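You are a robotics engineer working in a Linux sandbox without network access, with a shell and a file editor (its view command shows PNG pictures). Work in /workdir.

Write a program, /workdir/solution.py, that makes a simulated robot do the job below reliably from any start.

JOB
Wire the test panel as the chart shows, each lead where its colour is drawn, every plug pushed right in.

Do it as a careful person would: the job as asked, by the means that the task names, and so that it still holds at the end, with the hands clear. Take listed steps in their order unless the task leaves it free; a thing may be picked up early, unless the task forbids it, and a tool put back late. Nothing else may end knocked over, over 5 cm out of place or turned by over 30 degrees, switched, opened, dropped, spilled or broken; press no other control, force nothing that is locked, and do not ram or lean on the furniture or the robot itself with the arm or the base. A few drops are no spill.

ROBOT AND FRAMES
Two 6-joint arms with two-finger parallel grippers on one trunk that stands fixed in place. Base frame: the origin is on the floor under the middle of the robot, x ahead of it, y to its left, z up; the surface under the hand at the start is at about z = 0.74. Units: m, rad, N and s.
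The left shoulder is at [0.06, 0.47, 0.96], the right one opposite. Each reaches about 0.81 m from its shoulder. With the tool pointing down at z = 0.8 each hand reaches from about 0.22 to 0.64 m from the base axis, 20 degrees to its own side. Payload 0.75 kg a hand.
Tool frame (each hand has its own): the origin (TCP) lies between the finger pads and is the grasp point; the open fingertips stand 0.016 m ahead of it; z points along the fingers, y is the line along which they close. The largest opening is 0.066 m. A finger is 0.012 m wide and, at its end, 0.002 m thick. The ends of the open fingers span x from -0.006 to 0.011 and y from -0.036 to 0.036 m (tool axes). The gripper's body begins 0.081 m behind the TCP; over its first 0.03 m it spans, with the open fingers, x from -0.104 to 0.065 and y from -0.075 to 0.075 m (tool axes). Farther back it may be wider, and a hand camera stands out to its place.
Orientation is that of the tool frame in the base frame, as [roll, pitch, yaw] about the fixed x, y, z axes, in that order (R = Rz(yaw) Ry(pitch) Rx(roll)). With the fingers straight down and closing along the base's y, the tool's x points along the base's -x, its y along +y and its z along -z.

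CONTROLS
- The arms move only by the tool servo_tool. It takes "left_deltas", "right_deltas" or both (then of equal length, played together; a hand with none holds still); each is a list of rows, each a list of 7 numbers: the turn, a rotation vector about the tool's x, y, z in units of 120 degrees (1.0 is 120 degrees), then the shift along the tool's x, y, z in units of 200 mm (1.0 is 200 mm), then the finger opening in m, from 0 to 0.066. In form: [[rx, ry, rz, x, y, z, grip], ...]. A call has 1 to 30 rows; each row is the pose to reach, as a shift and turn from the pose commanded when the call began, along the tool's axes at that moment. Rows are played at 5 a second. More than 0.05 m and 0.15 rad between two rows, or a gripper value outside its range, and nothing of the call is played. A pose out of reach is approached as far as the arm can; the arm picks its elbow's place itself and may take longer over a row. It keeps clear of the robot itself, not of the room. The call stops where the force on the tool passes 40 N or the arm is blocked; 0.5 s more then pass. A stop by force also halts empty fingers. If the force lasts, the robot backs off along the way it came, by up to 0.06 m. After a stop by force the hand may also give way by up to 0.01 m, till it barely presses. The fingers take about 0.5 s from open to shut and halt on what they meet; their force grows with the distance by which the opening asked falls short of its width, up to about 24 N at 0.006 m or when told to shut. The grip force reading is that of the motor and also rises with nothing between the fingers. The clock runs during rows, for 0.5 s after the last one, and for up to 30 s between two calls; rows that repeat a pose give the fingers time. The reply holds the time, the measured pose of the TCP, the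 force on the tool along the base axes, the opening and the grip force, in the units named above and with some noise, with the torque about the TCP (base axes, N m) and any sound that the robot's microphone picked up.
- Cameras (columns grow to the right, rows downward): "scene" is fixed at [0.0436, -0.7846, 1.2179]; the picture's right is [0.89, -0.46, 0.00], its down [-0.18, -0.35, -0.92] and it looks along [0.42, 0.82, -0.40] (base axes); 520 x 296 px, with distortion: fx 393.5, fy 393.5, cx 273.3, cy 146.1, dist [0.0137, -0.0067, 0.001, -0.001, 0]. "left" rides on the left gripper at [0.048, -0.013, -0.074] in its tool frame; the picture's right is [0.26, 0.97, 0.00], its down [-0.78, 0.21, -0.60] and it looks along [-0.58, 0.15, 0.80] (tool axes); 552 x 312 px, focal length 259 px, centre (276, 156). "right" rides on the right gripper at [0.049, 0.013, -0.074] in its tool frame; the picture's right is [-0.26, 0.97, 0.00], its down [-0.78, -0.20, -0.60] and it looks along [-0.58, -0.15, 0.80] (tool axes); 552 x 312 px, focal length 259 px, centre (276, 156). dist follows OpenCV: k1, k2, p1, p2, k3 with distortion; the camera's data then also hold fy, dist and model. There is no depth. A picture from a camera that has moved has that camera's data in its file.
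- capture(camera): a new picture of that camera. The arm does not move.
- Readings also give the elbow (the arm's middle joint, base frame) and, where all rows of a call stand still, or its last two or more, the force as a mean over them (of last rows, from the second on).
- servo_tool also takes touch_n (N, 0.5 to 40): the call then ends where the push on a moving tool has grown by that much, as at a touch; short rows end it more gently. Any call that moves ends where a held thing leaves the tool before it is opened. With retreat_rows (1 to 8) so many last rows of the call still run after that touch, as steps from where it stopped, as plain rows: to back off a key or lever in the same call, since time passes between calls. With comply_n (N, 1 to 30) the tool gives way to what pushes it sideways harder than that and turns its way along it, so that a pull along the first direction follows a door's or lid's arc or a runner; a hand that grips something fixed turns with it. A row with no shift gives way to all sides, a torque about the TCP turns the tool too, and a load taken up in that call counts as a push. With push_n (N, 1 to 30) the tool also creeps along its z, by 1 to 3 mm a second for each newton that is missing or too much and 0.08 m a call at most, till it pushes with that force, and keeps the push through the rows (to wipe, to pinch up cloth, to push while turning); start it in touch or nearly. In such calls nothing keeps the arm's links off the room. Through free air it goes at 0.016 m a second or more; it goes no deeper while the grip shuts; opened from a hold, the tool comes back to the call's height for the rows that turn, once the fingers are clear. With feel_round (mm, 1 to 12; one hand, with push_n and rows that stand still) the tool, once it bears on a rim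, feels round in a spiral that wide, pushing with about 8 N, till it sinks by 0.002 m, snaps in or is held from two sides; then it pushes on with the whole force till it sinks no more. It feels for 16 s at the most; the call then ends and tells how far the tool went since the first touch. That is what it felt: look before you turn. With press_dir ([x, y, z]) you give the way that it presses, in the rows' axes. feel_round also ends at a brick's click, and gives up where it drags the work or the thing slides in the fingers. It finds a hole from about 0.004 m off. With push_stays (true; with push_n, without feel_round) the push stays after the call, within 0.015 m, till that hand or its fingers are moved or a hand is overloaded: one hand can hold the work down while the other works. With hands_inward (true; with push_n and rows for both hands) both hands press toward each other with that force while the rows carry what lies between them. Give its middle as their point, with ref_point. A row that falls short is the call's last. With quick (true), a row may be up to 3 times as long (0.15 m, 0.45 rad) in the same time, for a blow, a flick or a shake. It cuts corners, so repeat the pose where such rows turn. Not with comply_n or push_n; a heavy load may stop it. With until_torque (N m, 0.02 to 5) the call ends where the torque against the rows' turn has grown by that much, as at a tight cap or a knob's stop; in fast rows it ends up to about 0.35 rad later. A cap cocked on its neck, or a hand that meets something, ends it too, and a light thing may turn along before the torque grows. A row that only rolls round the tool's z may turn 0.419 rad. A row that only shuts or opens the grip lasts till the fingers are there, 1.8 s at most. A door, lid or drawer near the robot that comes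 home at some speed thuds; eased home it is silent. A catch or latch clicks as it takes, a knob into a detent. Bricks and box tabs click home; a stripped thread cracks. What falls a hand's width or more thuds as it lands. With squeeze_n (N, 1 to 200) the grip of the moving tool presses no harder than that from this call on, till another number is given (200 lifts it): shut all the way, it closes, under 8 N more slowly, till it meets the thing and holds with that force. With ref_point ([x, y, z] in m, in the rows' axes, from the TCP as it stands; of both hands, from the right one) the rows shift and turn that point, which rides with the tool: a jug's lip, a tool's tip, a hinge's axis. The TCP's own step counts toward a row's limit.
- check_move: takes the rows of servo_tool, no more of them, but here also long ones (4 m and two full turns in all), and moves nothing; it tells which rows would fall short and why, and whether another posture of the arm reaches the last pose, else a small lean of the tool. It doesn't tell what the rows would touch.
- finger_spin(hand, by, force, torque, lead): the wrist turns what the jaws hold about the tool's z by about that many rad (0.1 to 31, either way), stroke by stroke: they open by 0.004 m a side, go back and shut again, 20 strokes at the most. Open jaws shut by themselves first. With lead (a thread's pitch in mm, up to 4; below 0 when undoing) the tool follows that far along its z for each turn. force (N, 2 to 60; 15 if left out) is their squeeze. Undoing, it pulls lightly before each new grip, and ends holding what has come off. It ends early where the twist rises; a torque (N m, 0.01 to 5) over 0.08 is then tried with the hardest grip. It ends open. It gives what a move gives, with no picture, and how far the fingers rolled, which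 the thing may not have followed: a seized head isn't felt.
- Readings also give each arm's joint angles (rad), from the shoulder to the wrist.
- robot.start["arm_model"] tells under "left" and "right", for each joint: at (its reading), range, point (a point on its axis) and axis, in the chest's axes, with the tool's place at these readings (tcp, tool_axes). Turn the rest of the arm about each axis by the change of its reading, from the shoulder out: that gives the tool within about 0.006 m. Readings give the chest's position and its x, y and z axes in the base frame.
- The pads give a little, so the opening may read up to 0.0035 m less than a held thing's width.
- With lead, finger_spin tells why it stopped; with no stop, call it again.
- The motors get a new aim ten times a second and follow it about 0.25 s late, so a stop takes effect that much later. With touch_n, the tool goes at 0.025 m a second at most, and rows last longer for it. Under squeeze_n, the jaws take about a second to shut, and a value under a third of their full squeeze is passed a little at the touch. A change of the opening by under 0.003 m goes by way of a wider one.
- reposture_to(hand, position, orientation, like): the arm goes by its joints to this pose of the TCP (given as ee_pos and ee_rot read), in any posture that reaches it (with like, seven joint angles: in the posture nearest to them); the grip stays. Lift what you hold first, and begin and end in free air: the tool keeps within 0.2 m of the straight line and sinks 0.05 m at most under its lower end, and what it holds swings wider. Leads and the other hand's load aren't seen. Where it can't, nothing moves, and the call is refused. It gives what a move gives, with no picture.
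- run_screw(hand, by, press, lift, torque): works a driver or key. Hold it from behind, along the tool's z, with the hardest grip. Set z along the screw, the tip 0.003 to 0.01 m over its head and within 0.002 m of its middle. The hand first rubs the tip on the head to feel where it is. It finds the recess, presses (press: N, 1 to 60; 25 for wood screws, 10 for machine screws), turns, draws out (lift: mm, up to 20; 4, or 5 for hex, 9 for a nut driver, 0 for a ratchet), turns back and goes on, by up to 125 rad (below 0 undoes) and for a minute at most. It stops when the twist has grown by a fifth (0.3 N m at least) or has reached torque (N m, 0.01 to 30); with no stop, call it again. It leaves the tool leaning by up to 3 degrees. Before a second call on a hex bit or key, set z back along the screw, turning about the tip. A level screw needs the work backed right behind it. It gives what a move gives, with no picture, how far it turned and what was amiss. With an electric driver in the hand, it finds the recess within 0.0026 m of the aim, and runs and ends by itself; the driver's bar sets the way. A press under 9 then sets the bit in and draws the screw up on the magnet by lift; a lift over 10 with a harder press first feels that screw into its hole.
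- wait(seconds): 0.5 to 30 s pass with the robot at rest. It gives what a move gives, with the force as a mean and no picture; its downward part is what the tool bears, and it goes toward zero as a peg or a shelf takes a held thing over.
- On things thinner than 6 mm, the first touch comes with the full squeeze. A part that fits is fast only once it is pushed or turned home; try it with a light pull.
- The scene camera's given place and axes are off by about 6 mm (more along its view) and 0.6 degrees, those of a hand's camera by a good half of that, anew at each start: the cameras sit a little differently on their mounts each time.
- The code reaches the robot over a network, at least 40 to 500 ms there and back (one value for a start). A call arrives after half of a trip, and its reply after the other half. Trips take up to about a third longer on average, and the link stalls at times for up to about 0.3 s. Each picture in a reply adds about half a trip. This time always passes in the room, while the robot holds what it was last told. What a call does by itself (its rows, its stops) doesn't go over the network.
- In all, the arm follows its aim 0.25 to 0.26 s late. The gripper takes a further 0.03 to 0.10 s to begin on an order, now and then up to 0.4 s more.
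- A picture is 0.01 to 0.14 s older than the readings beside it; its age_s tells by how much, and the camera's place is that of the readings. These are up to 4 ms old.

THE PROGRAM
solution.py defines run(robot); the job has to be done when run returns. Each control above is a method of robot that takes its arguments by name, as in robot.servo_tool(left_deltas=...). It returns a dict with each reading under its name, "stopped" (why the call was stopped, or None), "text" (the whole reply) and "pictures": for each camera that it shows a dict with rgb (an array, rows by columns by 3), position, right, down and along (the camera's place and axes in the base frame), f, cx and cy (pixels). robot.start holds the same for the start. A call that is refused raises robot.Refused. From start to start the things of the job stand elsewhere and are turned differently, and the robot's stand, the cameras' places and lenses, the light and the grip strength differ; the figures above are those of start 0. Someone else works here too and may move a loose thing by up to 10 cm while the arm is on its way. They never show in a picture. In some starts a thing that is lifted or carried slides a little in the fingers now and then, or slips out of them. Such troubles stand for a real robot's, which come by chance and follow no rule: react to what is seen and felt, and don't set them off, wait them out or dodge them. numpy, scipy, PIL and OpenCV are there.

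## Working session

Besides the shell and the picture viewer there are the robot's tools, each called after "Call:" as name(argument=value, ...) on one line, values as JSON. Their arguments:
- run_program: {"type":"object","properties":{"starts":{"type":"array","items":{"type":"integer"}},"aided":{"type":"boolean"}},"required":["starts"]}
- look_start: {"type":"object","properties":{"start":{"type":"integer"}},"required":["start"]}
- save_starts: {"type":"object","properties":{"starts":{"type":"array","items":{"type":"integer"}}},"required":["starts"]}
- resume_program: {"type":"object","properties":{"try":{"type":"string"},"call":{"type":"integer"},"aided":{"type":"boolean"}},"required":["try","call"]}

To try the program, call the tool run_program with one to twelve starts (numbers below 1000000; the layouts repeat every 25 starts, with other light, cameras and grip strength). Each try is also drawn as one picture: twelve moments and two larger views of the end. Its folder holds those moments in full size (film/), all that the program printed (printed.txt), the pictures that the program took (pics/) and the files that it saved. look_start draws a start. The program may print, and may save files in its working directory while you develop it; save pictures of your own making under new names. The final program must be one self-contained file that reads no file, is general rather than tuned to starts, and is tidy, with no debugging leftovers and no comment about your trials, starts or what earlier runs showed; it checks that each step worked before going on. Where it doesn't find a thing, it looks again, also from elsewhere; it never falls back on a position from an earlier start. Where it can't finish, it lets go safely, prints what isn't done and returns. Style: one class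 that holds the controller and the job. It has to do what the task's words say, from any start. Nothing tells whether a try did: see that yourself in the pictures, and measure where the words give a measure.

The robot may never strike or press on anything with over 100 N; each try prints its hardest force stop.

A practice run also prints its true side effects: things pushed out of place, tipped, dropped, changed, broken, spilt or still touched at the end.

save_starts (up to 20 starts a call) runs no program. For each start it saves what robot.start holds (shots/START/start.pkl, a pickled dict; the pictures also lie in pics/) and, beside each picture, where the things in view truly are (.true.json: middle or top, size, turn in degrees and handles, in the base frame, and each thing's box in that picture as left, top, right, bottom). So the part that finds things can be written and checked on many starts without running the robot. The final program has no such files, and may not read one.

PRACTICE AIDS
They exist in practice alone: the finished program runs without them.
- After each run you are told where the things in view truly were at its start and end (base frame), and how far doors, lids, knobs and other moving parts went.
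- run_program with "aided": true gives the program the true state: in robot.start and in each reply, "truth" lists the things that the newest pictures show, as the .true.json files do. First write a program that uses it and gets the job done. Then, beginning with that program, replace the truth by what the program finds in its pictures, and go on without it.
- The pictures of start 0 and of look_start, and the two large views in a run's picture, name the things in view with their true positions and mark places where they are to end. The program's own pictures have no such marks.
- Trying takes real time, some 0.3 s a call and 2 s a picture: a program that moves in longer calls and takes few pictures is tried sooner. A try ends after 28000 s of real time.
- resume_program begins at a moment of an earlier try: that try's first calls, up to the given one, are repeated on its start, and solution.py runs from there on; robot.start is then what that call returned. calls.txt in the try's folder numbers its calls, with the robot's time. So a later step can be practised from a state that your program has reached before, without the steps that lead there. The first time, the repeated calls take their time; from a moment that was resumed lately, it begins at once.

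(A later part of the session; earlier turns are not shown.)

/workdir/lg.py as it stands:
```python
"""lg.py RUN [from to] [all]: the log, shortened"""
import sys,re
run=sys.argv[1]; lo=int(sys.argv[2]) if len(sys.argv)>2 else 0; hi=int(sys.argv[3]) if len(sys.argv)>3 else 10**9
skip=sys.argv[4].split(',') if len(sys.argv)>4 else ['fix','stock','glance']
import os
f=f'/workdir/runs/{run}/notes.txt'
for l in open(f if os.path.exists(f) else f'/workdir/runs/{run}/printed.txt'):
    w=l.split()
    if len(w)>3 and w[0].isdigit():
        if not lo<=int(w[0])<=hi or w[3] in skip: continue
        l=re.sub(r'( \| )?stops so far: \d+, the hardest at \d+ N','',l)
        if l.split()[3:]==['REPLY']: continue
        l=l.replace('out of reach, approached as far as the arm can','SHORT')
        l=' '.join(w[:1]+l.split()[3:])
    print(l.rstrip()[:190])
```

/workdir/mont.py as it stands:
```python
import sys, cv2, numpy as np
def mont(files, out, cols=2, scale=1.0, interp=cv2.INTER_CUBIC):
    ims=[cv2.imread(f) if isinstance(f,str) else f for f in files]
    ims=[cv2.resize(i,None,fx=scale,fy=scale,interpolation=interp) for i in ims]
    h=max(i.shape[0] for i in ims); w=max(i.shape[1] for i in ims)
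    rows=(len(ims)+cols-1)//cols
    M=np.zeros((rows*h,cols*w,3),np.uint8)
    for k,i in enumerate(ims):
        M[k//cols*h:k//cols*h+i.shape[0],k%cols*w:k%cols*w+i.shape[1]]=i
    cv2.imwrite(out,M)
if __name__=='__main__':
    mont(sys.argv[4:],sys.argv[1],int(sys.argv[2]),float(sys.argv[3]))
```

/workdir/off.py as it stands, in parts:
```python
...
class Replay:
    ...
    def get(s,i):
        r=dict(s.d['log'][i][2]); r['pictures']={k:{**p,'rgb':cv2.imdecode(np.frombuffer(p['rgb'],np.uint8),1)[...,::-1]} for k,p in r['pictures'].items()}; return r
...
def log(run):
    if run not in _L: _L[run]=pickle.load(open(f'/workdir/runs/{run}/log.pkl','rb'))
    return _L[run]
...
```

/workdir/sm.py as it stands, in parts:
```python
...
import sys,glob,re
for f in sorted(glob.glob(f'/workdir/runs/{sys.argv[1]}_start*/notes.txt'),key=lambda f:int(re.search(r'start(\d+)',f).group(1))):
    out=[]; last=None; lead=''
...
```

View /workdir/v/a.png

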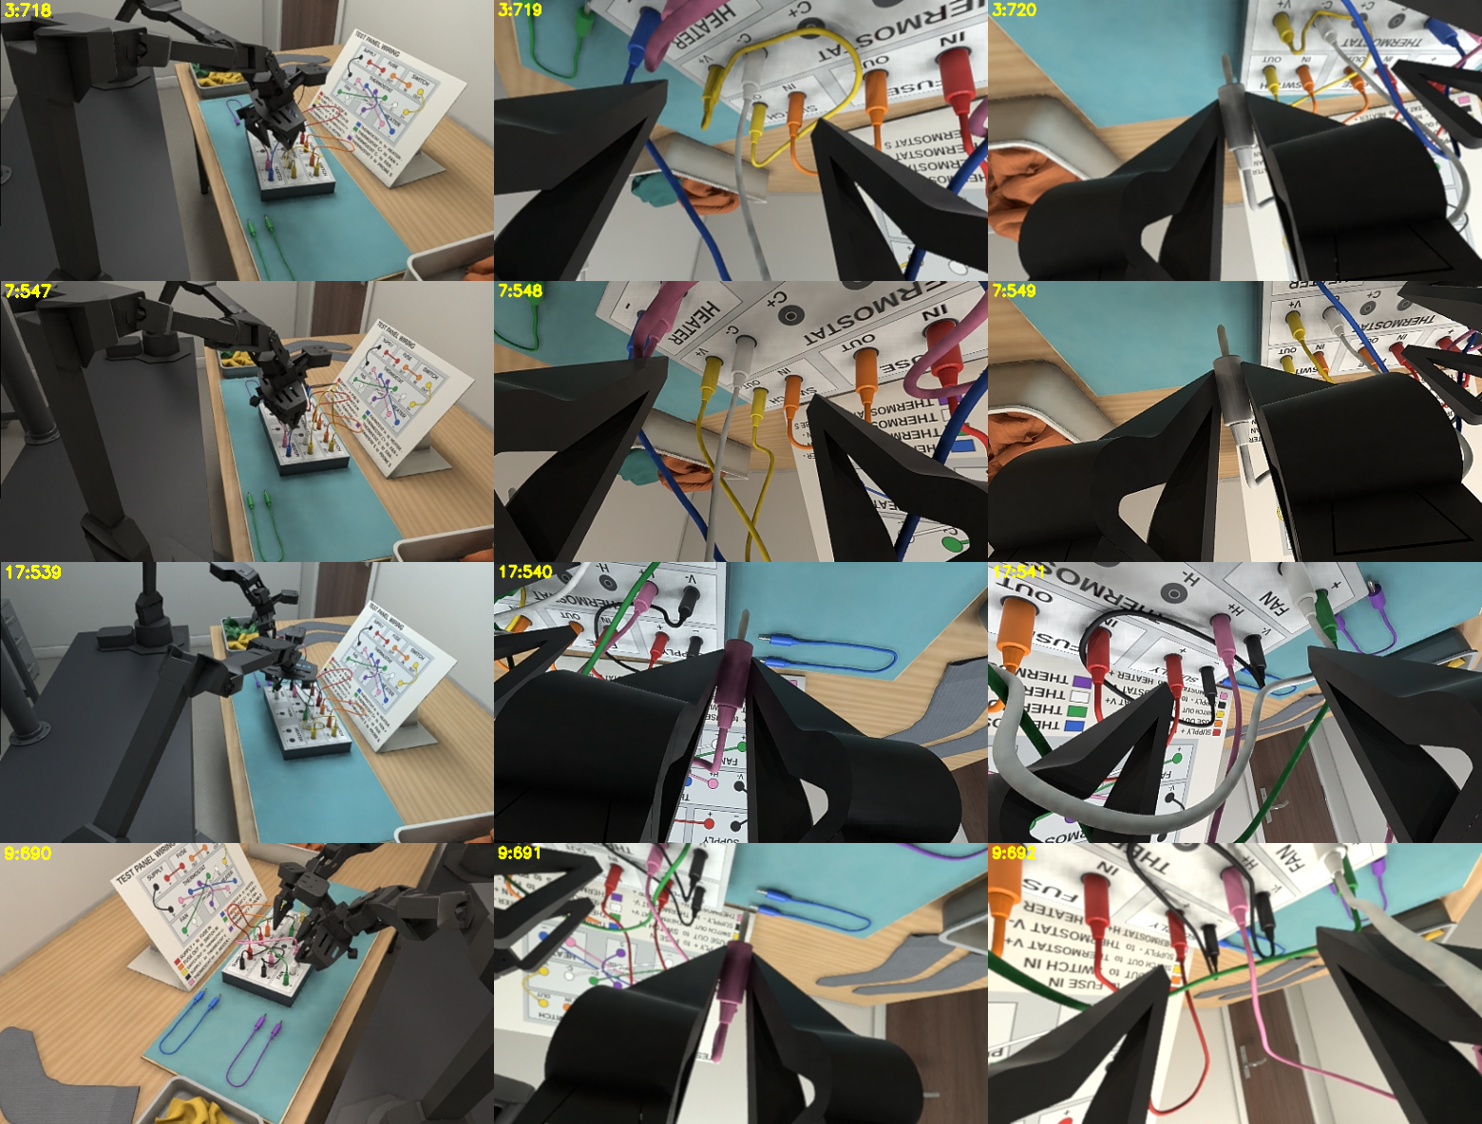

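```bash
cd /workdir; cat > st.py <<'EOF'
"""st.py RUN:CALL ...: a force stop"""
from off import *
from scipy.spatial.transform import Rotation as Ro
np.set_printoptions(precision=3,suppress=True,linewidth=200)
for a in sys.argv[1:]:
    run,n=a.split(':'); n=int(n); L=log(run); E=L['log']; i=n-1-L['first']
    j=i-1
    while E[j][0]=='capture' or isinstance(E[j][2],tuple): j-=1
    r0,r1=E[j][2],E[i][2]; print(a,r1['stopped'],'|',[l for l in r1['text'].split('\n') if 'stopped' in l][0][60:260])
    for h in ('left','right'):
        R=Ro.from_euler('xyz',r0[h+'_ee_rot']).as_matrix(); rows=np.array(E[i][1].get(h+'_deltas',np.zeros((1,7))))
        p=np.array(r0[h+'_ee_pos'])+0.2*rows[:,3:6]@R.T
        print(' ',h,'from',np.array(r0[h+'_ee_pos']),'now',np.array(r1[h+'_ee_pos']),'F',r1[h+'_ft_force'],'w',r1[h+'_width'],'rows',len(rows),p[[min(k,len(p)-1) for k in (1,3,5)]].ravel())
EOF
python st.py 041_start3:717 041_start7:546 041_start17:538 041_start9:689 041_start9:696 041_start9:697 041_start3:258 | cut -c1-260
```

```text
041_start3:717 stopped in row 6 (left hand): the force on the tool passed its limit at 40 N (the readings are from after the stop); the commanded pose is now the measured one | ts limit at 40 N (the readings are from after the stop); the commanded pose is now 
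  left from [ 0.442 -0.1    0.86 ] now [ 0.433 -0.086  0.875] F [-3.9, 5.6, -0.9] w 0.0652 rows 16 [ 0.441 -0.104  0.908  0.44  -0.104  0.954  0.428 -0.046  0.948]
  right from [ 0.41  -0.212  0.914] now [ 0.413 -0.206  0.94 ] F [7.6, 5.4, -2.3] w 0.0111 rows 16 [ 0.411 -0.21   0.941  0.41  -0.21   0.954  0.412 -0.153  0.943]
041_start7:546 stopped in row 6 (left hand): the force on the tool passed its limit at 40 N (the readings are from after the stop); the commanded pose is now the measured one | ts limit at 40 N (the readings are from after the stop); the commanded pose is now 
  left from [ 0.415 -0.09   0.842] now [ 0.409 -0.071  0.858] F [-4.7, 7.1, -0.3] w 0.066 rows 17 [ 0.417 -0.092  0.89   0.419 -0.091  0.937  0.398 -0.037  0.932]
  right from [ 0.366 -0.215  0.95 ] now [ 0.368 -0.211  0.948] F [6.0, 5.4, -1.1] w 0.0107 rows 17 [ 0.365 -0.217  0.957  0.364 -0.216  0.957  0.368 -0.154  0.95 ]
041_start17:538 stopped in row 6 (right hand): the force on the tool passed its limit at 40 N (the readings are from after the stop); the commanded pose is now the measured one | its limit at 40 N (the readings are from after the stop); the commanded pose is n
  left from [0.435 0.19  0.914] now [0.439 0.187 0.934] F [8.8, -4.9, -2.0] w 0.011 rows 16 [0.437 0.189 0.94  0.436 0.189 0.954 0.435 0.135 0.943]
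  right from [0.464 0.085 0.846] now [0.457 0.068 0.86 ] F [-2.7, -4.1, -0.9] w 0.0656 rows 16 [0.465 0.088 0.893 0.468 0.087 0.939 0.447 0.033 0.935]
041_start9:689 stopped in row 6 (right hand): the force on the tool passed its limit at 40 N (the readings are from after the stop); the commanded pose is now the measured one | its limit at 40 N (the readings are from after the stop); the commanded pose is no
  left from [0.336 0.234 0.884] now [0.336 0.227 0.936] F [3.3, -4.9, -1.4] w 0.0106 rows 17 [0.336 0.231 0.921 0.336 0.232 0.95  0.344 0.178 0.942]
  right from [0.425 0.119 0.848] now [0.42  0.105 0.877] F [-3.8, -5.0, -0.5] w 0.0661 rows 17 [0.424 0.123 0.898 0.42  0.125 0.947 0.403 0.07  0.943]
041_start9:696 stopped in row 3 (right hand): the force on the tool passed its limit at 40 N (the readings are from after the stop); the commanded pose is now the measured one | its limit at 40 N (the readings are from after the stop); the commanded pose is no
  left from [0.304 0.231 0.98 ] now [0.304 0.231 0.98 ] F [0.4, -1.6, 0.6] w 0.0661 rows 1 [0.304 0.231 0.98  0.304 0.231 0.98  0.304 0.231 0.98 ]
  right from [0.42  0.106 0.878] now [0.402 0.084 0.868] F [-4.0, -3.4, -2.8] w 0.0661 rows 3 [0.413 0.086 0.922 0.408 0.076 0.934 0.408 0.076 0.934]
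041_start9:697 stopped in row 6 (right hand): the force on the tool passed its limit at 40 N (the readings are from after the stop); the commanded pose is now the measured one | its limit at 40 N (the readings are from after the stop); the commanded pose is no
  left from [0.304 0.231 0.98 ] now [0.304 0.231 0.98 ] F [-0.1, -2.2, 0.2] w 0.0661 rows 1 [0.304 0.231 0.98  0.304 0.231 0.98  0.304 0.231 0.98 ]
  right from [0.402 0.084 0.868] now [0.392 0.078 0.881] F [-2.7, -4.0, -3.5] w 0.0661 rows 20 [0.404 0.086 0.917 0.4   0.086 0.968 0.387 0.024 0.967]
041_start3:258 stopped in row 2 (right hand): the force on the tool passed its limit at 40 N (the readings are from after the stop); the commanded pose is now the measured one | its limit at 40 N (the readings are from after the stop); the commanded pose is no
  left from [0.307 0.375 0.997] now [0.308 0.375 0.997] F [-0.8, 0.6, -0.7] w 0.0304 rows 1 [0.307 0.375 0.997 0.307 0.375 0.997 0.307 0.375 0.997]
  right from [ 0.532 -0.152  0.815] now [ 0.532 -0.152  0.812] F [-2.6, -1.6, 3.9] w 0.0109 rows 2 [ 0.516 -0.163  0.762  0.516 -0.163  0.762  0.516 -0.163  0.762]
```

```bash
cd /workdir; X=fix,stock,glance,flat,width,few,hover,hold,stereo,in,MARK; python lg.py 041_start3 95 330 $X | grep -v "heard: snap" | cut -c1-200
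```

```text
95 push 0 [-0.1 -0 -7.8] [-1.2, 0.0, 5.4]
96 push 3 [0.7 0.1 -12.1] [-9.5, -7.4, 12.3]
97 push 7 [0.9 -0.3 -16.4] [-4.6, -1.6, 15.9]
98 push 11 [0.7 -0.5 -16.4] [4.7, 2.5, 10.9]
101 lay left 1.988 [0.4315 0.0412 0.8] [0.0484 -0.9988 0] [0 -0 -1] [0.0448 -0.9238 0.3802] 80
112 found [([0.442, 0.04, 0.8], [0.82, -0.57, 0.03], [0.84, 0.82], [0.57, 0.59])]
112 pick (5, 12) left 8.375 90 [-0 0 -1]
114 plug [0.442 0.0401 0.8] [0.8144 -0.5802 0.0001] [0.5356] 0.6929 [0 0 0] miss [0.8 0.1 46.6]
116 plug [0.4419 0.0403 0.8] [0.8159 -0.5781 0.0001] [0.3634] 0.7224 [-0.0854 0.1137 0.0295] miss [0.8 -0.6 17.1]
118 plug [0.4419 0.0403 0.8] [0.8168 -0.5769 0.0001] [0.2831] 0.6312 [-0.0005 0.0638 -0.0055] miss [0.6314 -0.5492 0.7997]
121 lay left 1.588 [0.4314 0.0412 0.8] [0.0442 -0.999 0] [0 -0 -1] [0.0442 -0.999 0.004] 80
131 found [([0.434, 0.043, 0.8], [0.72, -0.69, 0.03], [0.76, 0.79], [0.55, 0.54])]
131 pick (5, 12) left 8.119 90 [0 -0 -1]
133 plug [0.4338 0.0436 0.8] [0.7203 -0.6937 0] [0.4863] 0.6798 [0 0 0] miss [-1 0.2 42]
135 plug [0.4337 0.0437 0.8] [0.7261 -0.6876 0.0001] [0.3471] 0.6497 [-0.091 0.107 0.0095] miss [0.8 -1.3 18.7]
137 plug [0.4324 0.0453 0.8] [0.7308 -0.6826 -0] [0.3006] 0.5826 [-1.3 1.6 -0] miss [3.2 -1 1.2]
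140 lay left 1.593 [0.4317 0.0412 0.8] [0.055 -0.9985 0] [0 -0 -1] [0.055 -0.9985 -0.0029] 80
150 found [([0.434, 0.042, 0.8], [0.79, -0.61, 0.04], [0.77, 0.79], [0.63, 0.59])]
150 pick (5, 12) left 8.161 90 [0.0001 -0.0001 -1]
152 plug [0.4342 0.042 0.8] [0.7814 -0.624 0.0001] [0.4591] 0.688 [0 0 0] miss [-0.2 1.4 45.2]
154 plug [0.4341 0.042 0.8] [0.7843 -0.6203 0.0001] [0.3007] 0.7115 [-0.127 0.0337 -0.0013] miss [1.3 -0.1 17.6]
156 plug [0.4342 0.0422 0.8] [0.7883 -0.6153 0] [0.2954] 0.5778 [0.1859 0.1777 -0.0052] miss [0.7436 0.0822 0.8585]
159 lay left 1.586 [0.4317 0.0412 0.8] [0.0564 -0.9984 0] [0 -0 -1] [0.0564 -0.9984 0.0073] 80
181 TROUBLE a plug did not come out
191 found [([0.433, 0.045, 0.802], [0.73, -0.68, -0.05], [0.77, 0.8], [0.61, 0.22]), ([0.442, 0.035, 0.796], [-0.65, 0.72, 0.23], [0.65, 0.61], [0.27, 0.26]), ([0.56, -0.158, 0.795], [0.43, 
191 pick (5, 12) left 8.409 90 [-0 0 -1]
193 plug [0.4338 0.0437 0.8] [0.7339 -0.6792 0.0001] [0.547] 0.6701 [0 0 0] miss [0.1 -2 44]
195 plug [0.4339 0.0437 0.8] [0.7364 -0.6766 0.0001] [0.2957] 0.6236 [0.0897 0.0146 0.0018] miss [0.6 -0.5 14.5]
197 plug [0.4324 0.0453 0.8] [0.7426 -0.6697 0] [0.3038] 0.5959 [-1.6 1.6 -0] miss [2.8 -0.3 1.1]
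200 lay left 1.666 [0.4315 0.0412 0.8] [0.0486 -0.9988 0] [0 -0 -1] [0.0486 -0.9988 0.0044] 80
210 found [([0.434, 0.044, 0.8], [0.69, -0.71, -0.12], [0.77, 0.81], [0.38, 0.37])]
210 pick (5, 12) left 8.486 90 [-0 0 -1]
212 plug [0.4337 0.0442 0.8] [0.709 -0.7052 0] [0.5161] 0.655 [0 0 0] miss [0.5 -3 45.6]
214 plug [0.4337 0.0444 0.8] [0.7137 -0.7004 0.0001] [0.3692] 0.6765 [-0.0284 0.1907 0.0178] miss [0.6 -0.7 14.4]
216 plug [0.4336 0.0445 0.8] [0.7113 -0.7029 0.0001] [0.2839] 0.5738 [-0.0598 0.0787 0.0163] miss [0.6928 -0.6525 0.4123]
219 lay left 1.596 [0.4315 0.0412 0.8] [0.0487 -0.9988 0] [0 -0 -1] [0.0487 -0.9988 0.0051] 80
229 found [([0.434, 0.042, 0.8], [0.67, -0.74, 0.02], [0.76, 0.81], [0.65, 0.57])]
229 pick (5, 12) left 8.577 90 [0 -0 -1]
231 plug [0.4339 0.0415 0.8] [0.6689 -0.7433 0] [0.5166] 0.635 [0 0 0] miss [0.8 -2.3 45.4]
233 plug [0.4339 0.0415 0.8] [0.6744 -0.7383 0.0001] [0.3671] 0.691 [0.0539 -0.0321 0.0151] miss [0.5 0.1 15.9]
235 plug [0.4339 0.0417 0.8] [0.6756 -0.7373 0.0001] [0.3951] 0.5944 [-0.0516 0.1546 0.034] miss [0.7633 -1.224 1.255]
238 lay left 1.774 [0.4315 0.0412 0.8] [0.0495 -0.9988 0] [0 -0 -1] [0.0495 -0.9988 0.003] 80
258 REPLY stopped in row 2 (right hand): the force on the tool passed its limit at 40 N (the readings are from after the stop); the commanded pose is now the measured one
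258 TROUBLE an arm was stopped
263 REPLY stopped in row 3 (right hand): the force on the tool passed its limit at 40 N (the readings are from after the stop); the commanded pose is now the measured one
263 an arm was stopped
263 insert 12 right 65
264 REPLY stopped in row 4 (right hand): the force on the tool passed its limit at 40 N (the readings are from after the stop); the commanded pose is now the measured one
264 TROUBLE an arm was stopped
270 REPLY stopped in row 1 (right hand): the force on the tool passed its limit at 40 N (the readings are from after the stop); the commanded pose is now the measured one
270 an arm was stopped
273 PANEL MOVED [-0.0174 -0.0085 0 -0.1338] 49
275 found [([0.429, 0.041, 0.797], [0.68, -0.71, -0.17], [0.78, 0.86], [0.28, 0.51]), ([0.424, 0.039, 0.808], [0.72, -0.52, -0.46], [0.6, 0.83], [0.34, 0.29]), ([0.522, -0.166, 0.798], [-0.0
275 pick (5, 12) left 8.953 105 [0.1597 -0.2038 -0.9659]
277 plug [0.4268 0.0409 0.8] [0.6333 -0.7739 0.0001] [0.5326] 0.6385 [0 0 0] miss [5.3 0 44.8]
279 plug [0.4266 0.0412 0.8] [0.6391 -0.7691 0.0002] [0.4207] 0.6843 [-0.1554 0.2869 0.0439] miss [-0.2 -0 13.8]
281 plug [0.4275 0.0403 0.8] [0.6367 -0.7711 0] [0.4042] 0.6328 [0.8793 -0.8748 -0.0473] miss [0.9998 -0.2605 1.355]
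284 lay left 2.201 [0.3321 -0.1402 0.758] [0.0882 -0.9961 0] [0.2103 -0.4536 -0.866] [0.085 -0.9605 0.265] 80
295 found [([0.318, -0.172, 0.759], [0.81, -0.58, -0.04], [0.82, 0.82], [0.55, 0.66]), ([0.328, -0.178, 0.756], [-0.7, 0.44, 0.57], [0.64, 0.57], [0.29, 0.25])]
295 pick (5, 12) right 1.523 48 [-0.5452 0.3879 -0.7431]
297 plug [0.3143 -0.169 0.7579] [0.805 -0.5932 0] [0.609] 0.7502 [0 0 0] miss [-13.3 0.2 43.2]
299 plug [0.3141 -0.1689 0.7579] [0.8033 -0.5956 -0.0001] [0.6245] 0.6912 [-0.231 0.0947 -0.0306] miss [-2.2 -1 17.9]
301 plug [0.3098 -0.174 0.758] [0.9413 -0.3375 -0.0001] [0.482] 0.6883 [-4.2 -5.2 0.1] miss [4 -6.3 6]
303 plug [0.3089 -0.1795 0.758] [0.9261 -0.3772 -0.0001] [0.6263] 0.6795 [-1 -5.5 -0] miss [-1.3 -6.8 1.1]
306 insert 12 right 15
313 dip [-0.3 -0.4 -3.4] [-0.5, -2.6, 4.5]
315 push 0 [-1 -0.2 -8.5] [-2.6, -1.1, 6.5]
316 push 3 [-0.1 -0 -14.1] [-6.7, -6.0, 10.2]
317 push 7 [0.1 -0.1 -16] [-10.8, -8.8, 17.1]
318 push 11 [0 -0.1 -16] [-2.7, -0.6, 11.8]
321 share {3: 'left', 4: 'right'}
326 found [([0.474, 0.189, 0.758], [-0.02, 1.0, -0.03], [0.81, 0.9], [0.68, 0.68]), ([0.514, 0.19, 0.757], [-0.0, 1.0, -0.08], [0.84, 0.85], [0.65, 0.63])]
326 pick (3, 4) left 0.4404 48 [0.0137 -0.6691 -0.7431]
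329 plug [0.476 0.1865 0.758] [-0.0163 0.9999 -0] [0.6521] 0.8806 [0 0 0] miss [-13.3 -0.2 44.4]
```

```bash
cd /workdir; for s in 4 19 17 16 14 9; do echo == $s; python lg.py 041_start$s 70 235 x | grep -E "share|insert|lay |found|pick|TROUBLE|lost" | awk '/share/{n++} n<2 || s==0 {print}' | sed -E 's/\), \(.*//' | cut -c1-120 | awk '/lay /{f=1} f{print} /insert/{if(f&&c++>=0&&'$s'!=9&&'$s'!=14&&'$s'!=19)exit}' | head -24; done
```

```text
== 4
101 lay right 2.723 [0.4603 -0.0007 0.7986] [-0.1576 0.9875 0] [0.175 0.1906 -0.9659] [-0.0961 0.6021 0.7926] 80
112 found [([0.46, 0.01, 0.801], [-0.04, 0.96, -0.29], [0.75, 0.55], [0.47, 0.28])]
112 pick (1, 2) left 1.205 48 [0.1064 -0.6605 -0.7432]
122 insert 2 left -10
== 19
99 lay left 2.653 [0.4241 -0.1426 0.7987] [-0.2646 0.9644 0] [0.355 -0.6115 -0.7071] [-0.2643 0.9636 -0.0401] 80
112 found [([0.43, -0.14, 0.8], [-0.41, 0.82, 0.39], [0.69, 0.74], [0.53, 0.33])]
112 pick (3, 4) right 1.298 55 [0.1026 -0.5643 -0.8192]
121 insert 4 right 5
137 share {5: 'right', 12: 'right'}
142 found [([0.359, -0.019, 0.758], [0.01, -1.0, -0.03], [0.87, 0.88], [0.54, 0.63]
142 pick (5, 12) right 0.7709 48 [-0.0075 0.6691 -0.7431]
166 insert 5 right 60
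186 lay left 2.635 [0.4373 -0.0082 0.7987] [0.2495 -0.9684 0] [0.1643 -0.2 -0.9659] [0.1554 -0.6033 0.7822] 80
198 found [([0.436, -0.021, 0.8], [-0.05, -0.99, 0.11], [0.59, 0.8], [0.36, 0.34]
198 pick (5, 12) right 1.287 48 [-0.0163 0.669 -0.7431]
207 insert 12 right 5
224 share {1: 'left', 2: 'right'}
229 found [([0.4, -0.289, 0.758], [0.01, -1.0, -0.04], [0.89, 0.9], [0.53, 0.72]
229 pick (1, 2) right 0.9086 48 [-0.0095 0.6691 -0.7431]
== 17
97 lay right 2.396 [0.4392 -0.0471 0.7991] [0.07 0.9975 0] [0 0 -1] [0.0515 0.7337 0.6775] 80
108 found [([0.434, -0.039, 0.799], [-0.13, 0.99, 0.02], [1.04, 0.91], [0.74, 0.67]
108 pick (0, 6) left 1.226 48 [0.0847 -0.6637 -0.7432]
118 insert 6 left -10
== 16
98 lay right 2.379 [0.4373 -0.0527 0.7987] [0.0704 0.9975 0] [0 0 -1] [0.052 0.7368 0.6741] 80
109 found [([0.431, -0.044, 0.799], [-0.14, 0.99, -0.01], [0.98, 0.98], [0.75, 0.75]
109 pick (0, 6) left 1.202 48 [0.0939 -0.6625 -0.7431]
119 insert 6 left -15
== 14
96 lay right 2.732 [0.4593 0.0005 0.798] [-0.1669 0.986 0] [0.1746 0.191 -0.9659] [-0.1018 0.6013 0.7925] 80
108 found [([0.461, 0.0, 0.801], [-0.27, 0.89, 0.38], [0.82, 0.7], [0.31, 0.35]
108 pick (1, 2) left 0.8955 48 [0.4796 0.02 -0.8773]
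110 pick (1, 2) left 8.904 105 [0.2549 0.0443 -0.9659]
112 lost [0.5539 0.1448 0.798] 0.4068 [0.1823]
112 TROUBLE a plug is not where it was seen
121 found [([0.469, 0.006, 0.801], [-0.01, 0.96, 0.27], [0.9, 0.85], [0.54, 0.59])]
121 pick (1, 2) left 0.9074 48 [-0.124 -0.445 -0.8869]
124 pick (1, 2) left 1.584 55 [0.069 -0.5694 -0.8192]
133 insert 2 left -10
154 share {0: 'left', 6: 'left'}
159 found [([0.679, 0.281, 0.766], [0.65, 0.15, -0.74], [0.74, 0.74], [0.33, 0.45]
159 TROUBLE a plug lies where no hand can take it
168 found [([0.679, 0.281, 0.766], [0.66, 0.14, -0.74], [0.75, 0.76], [0.47, 0.36]
168 TROUBLE a plug lies where no hand can take it
177 found [([0.679, 0.281, 0.767], [0.65, 0.14, -0.75], [0.75, 0.72], [0.34, 0.44]
177 TROUBLE a plug lies where no hand can take it
186 found [([0.68, 0.281, 0.766], [0.66, 0.14, -0.74], [0.76, 0.75], [0.45, 0.4]
186 TROUBLE a plug lies where no hand can take it
195 found [([0.68, 0.281, 0.766], [-0.66, -0.15, 0.74], [0.76, 0.73], [0.32, 0.36]
195 pick (0, 6) left 1.733 48 [0.2647 -0.5643 -0.782]
197 lost [0.6839 0.2729 0.756] 0.1114 [0.183]
197 TROUBLE a plug is not where it was seen
205 found [([0.682, 0.278, 0.763], [-0.6, 0.53, 0.6], [0.73, 0.79], [0.25, 0.35]
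== 9
97 lay right 2.46 [0.3921 0.0011 0.7965] [0.2807 0.9598 0] [0 0 -1] [0.2061 0.7049 0.6786] 80
109 found [([0.419, -0.019, 0.798], [0.97, -0.2, 0.11], [0.94, 0.97], [0.62, 0.56]
109 pick (0, 6) right 8.445 90 [0 -0 -1]
121 lay right 1.752 [0.4011 -0.0033 0.7965] [0.5924 0.8056 0] [0.1527 0.209 -0.9659] [0.5723 0.7783 0.2581] 80
131 found [([0.39, -0.015, 0.799], [0.93, -0.02, 0.37], [0.42, 0.94], [0.41, 0.56]
131 pick (0, 6) left 2.052 55 [-0.3155 -0.479 -0.8192]
134 lost [0.4989 0.1871 0.7965] 0.1827 [0.1093]
134 TROUBLE a plug is not where it was seen
144 found [([0.389, -0.015, 0.8], [0.95, -0.05, 0.31], [0.48, 0.6], [0.54, 0.56]
144 pick (0, 6) left 2.349 55 [-0.32 -0.476 -0.8192]
147 lost [0.4998 0.187 0.7965] 0.08878 [0.1418]
147 TROUBLE a plug is not where it was seen
177 insert 0 left -40
196 lay right 2.718 [0.3824 0.0022 0.7965] [-0.0594 0.9982 0] [0 0 -1] [-0.0414 0.696 0.7168] 80
209 found [([0.381, 0.011, 0.8], [-0.15, 0.95, 0.29], [0.88, 0.94], [0.61, 0.62]
209 pick (0, 6) left 1.329 48 [-0.0167 -0.6689 -0.7431]
218 insert 6 left -5
235 share {1: 'left', 2: 'right'}
```

```bash
cd /workdir; cat > ins.py <<'EOF'
"""ins.py RUN [min attempts]: insertions that needed several attempts"""
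import sys,glob,re
k=int(sys.argv[2]) if len(sys.argv)>2 else 2; tot=0; first=0
for f in sorted(glob.glob(f'/workdir/runs/{sys.argv[1]}_start*/notes.txt'),key=lambda f:int(re.search(r'start(\d+)',f).group(1))):
    cur=None; s=re.search(r'start(\d+)',f).group(1)
    for l in open(f):
        w=l.split()
        if len(w)<4 or not w[0].isdigit(): continue
        t=' '.join(w[3:])
        if w[3]=='inspect' and '041' in f: break
        if w[3]=='insert': cur=[f'{s}:{w[0]} {w[4]}{w[5][0].upper()}@{w[6]}']; n=0
        elif cur is None: continue
        elif w[3]=='MARK':
            tot+=1; first+=n==1
            if n>=k: print(' '.join(cur)[:int(sys.argv[3]) if len(sys.argv)>3 else 420])
            cur=None
        elif w[3]=='hover': n+=1
        elif w[3]=='stereo': cur.append('| s'+re.findall(r'\[([^]]*)\]',t)[1].replace('0.','.')[:4].strip()+'/%.2f'%float(re.findall(r'\[([^]]*)\]',t)[1].split()[1])+'a%.0f'%float(t.split(']')[1].split()[0]))
        elif w[3]=='no': cur.append('| nofix'+t[10:].replace('False','F').replace('True','T').replace(', ',''))
        elif w[3] in('dip','rub','pull'): cur.append(w[3][0]+'%.0f'%float(re.findall(r'\[([^]]*)\]',t)[0].split()[2]))
        elif w[3]=='push':
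            v=[float(x) for x in re.findall(r'\[([^]]*)\]',t)[0].split()]; cur.append('P%.1f'%v[2]+('(%.0f)'%(v[0]**2+v[1]**2)**.5 if v[0]**2+v[1]**2>3 else ''))
        elif w[3] in('swept','other','SEAT'): cur.append(w[3]+(w[6] if w[3]=='SEAT' else ''))
        elif w[3]=='TROUBLE': cur.append('!!'+t[8:30])
        elif 'heard' in t: cur.append(t.split('heard: ')[1][:4].upper())
print(first,'of',tot,'at once')
EOF
python ins.py 041 2
```

```text
1:308 12L@-55 | s.558/0.44a46 d-0 r-0 d-0 | s.514/0.49a47 d-5 P-9.1 P-11.3 P-11.5(3) SNAP P-16.4
3:370 4R@-10 | nofix[FT] d0 r0 d0 | nofix[FT] other | s.527/0.27a51 d-4 P-8.0 P-12.0 SNAP P-16.0 P-16.1
4:459 11L@-65 | s.519/0.12a42 d1 r1 d1 | s.484/0.13a48 other | s.439/0.33a49 d-2 r-3 d-4 P-5.0(2) P-9.4 SNAP P-15.6 P-15.9
5:317 6R@30 | nofix[FT] d0 r0 d0 | s.527/0.50a53 d-1 r-5 d-6 P-8.6 SNAP P-14.0 P-15.4 P-15.5
7:101 2R@20 | s.636/0.24a56 d0 r0 d0 | s.521/0.53a49 d-1 r-5 d-5 P-9.9 P-12.5 SNAP P-15.3 P-15.4
7:502 11L@-60 | s.507/0.23a35 d1 r-4 d-5 P-5.3 P-7.7 P-9.6 P-11.0(3) P-11.4(3) | s.509/0.28a43 d-4 P-9.1 P-12.7 SNAP P-15.9 P-15.9
9:548 10R@20 | s.340/0.42a48 d-0 r-1 d-0 | s.437/0.40a49 d-4 P-5.4(2) P-9.5 P-15.2 P-15.6 P-15.7 p-16 SEAT0
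9:640 7R@65 | s.434/0.32a52 d-2 r-6 d-5 P-5.1(2) P-10.8 P-13.5(2) P-14.5 P-15.4 p-12 | s.424/0.19a51 other | s.405/0.20a48 d-4 P-9.1 P-11.8 P-12.7(3) SNAP P-16.7
9:887 9L@0 | nofix[TF] d-3 r-3 d-3 | nofix[TF] other | s.451/0.33a48 d-3 P-8.4 P-12.4 SNAP P-15.0 P-15.0
10:491 11L@-60 | s.344/0.08a48 d2 r2 d2 | s.237/0.12a43 other | s.251/0.16a41 d1 r1 d1 | s.365/0.14a40 other | s.425/0.26a40 d-1 r-1 d-1 | s.388/0.24a50 d-1 r-4 d-4 P-3.9(3) P-9.2 P-8.7(2) SNAP P-16.2(2)
10:685 9L@-5 | s.373/0.45a49 d-1 r-3 d-3 | s.406/0.43a49 d-2 r-4 d-4 P-7.7 P-11.3 SNAP P-16.1 P-16.0
14:701 9L@-5 | s.431/0.57a48 d-3 P-8.1 P-10.7 P-13.4 P-14.7 P-13.7 swept | s.358/0.12a51 other | s.354/0.24a50 d-1 r-2 d-2 | s.445/0.18a50 other | s.372/0.17a54 d-0 r-2 d-2 !!a plug has swung in th
16:515 7R@65 | s.459/0.24a48 d-1 r-0 d-0 | s.433/0.35a43 d-5 P-8.6 P-12.4 SNAP P-17.0 P-16.9
16:687 15L@-25 | s.523/0.40a47 d-3 P-9.3 P-11.4 P-13.6 P-14.4(2) P-14.5(2) p-13 swept | s.516/0.45a58 d-2 r-3 d-4 P-9.1 P-11.3 P-14.4 P-14.5(2) SNAP P-13.9
17:590 8R@25 | s.394/0.24a56 d-0 r-0 d-0 | s.322/0.36a51 d-4 P-7.2 P-10.6 SNAP P-15.4 P-15.3
23:426 7R@55 | s.470/0.18a33 d-5 P-4.2(2) P-8.1 P-7.8(2) P-8.5 P-9.0 | s.625/0.15a29 other | s.500/0.36a33 d-1 r-1 d-1 | s.464/0.40a34 other | s.505/0.37a34 d-1 r-2 d-2 | s.510/0.40a34 d-4 P-9.9 P-11.3 SNAP P-15.8 P-15.7
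199 of 220 at once
```

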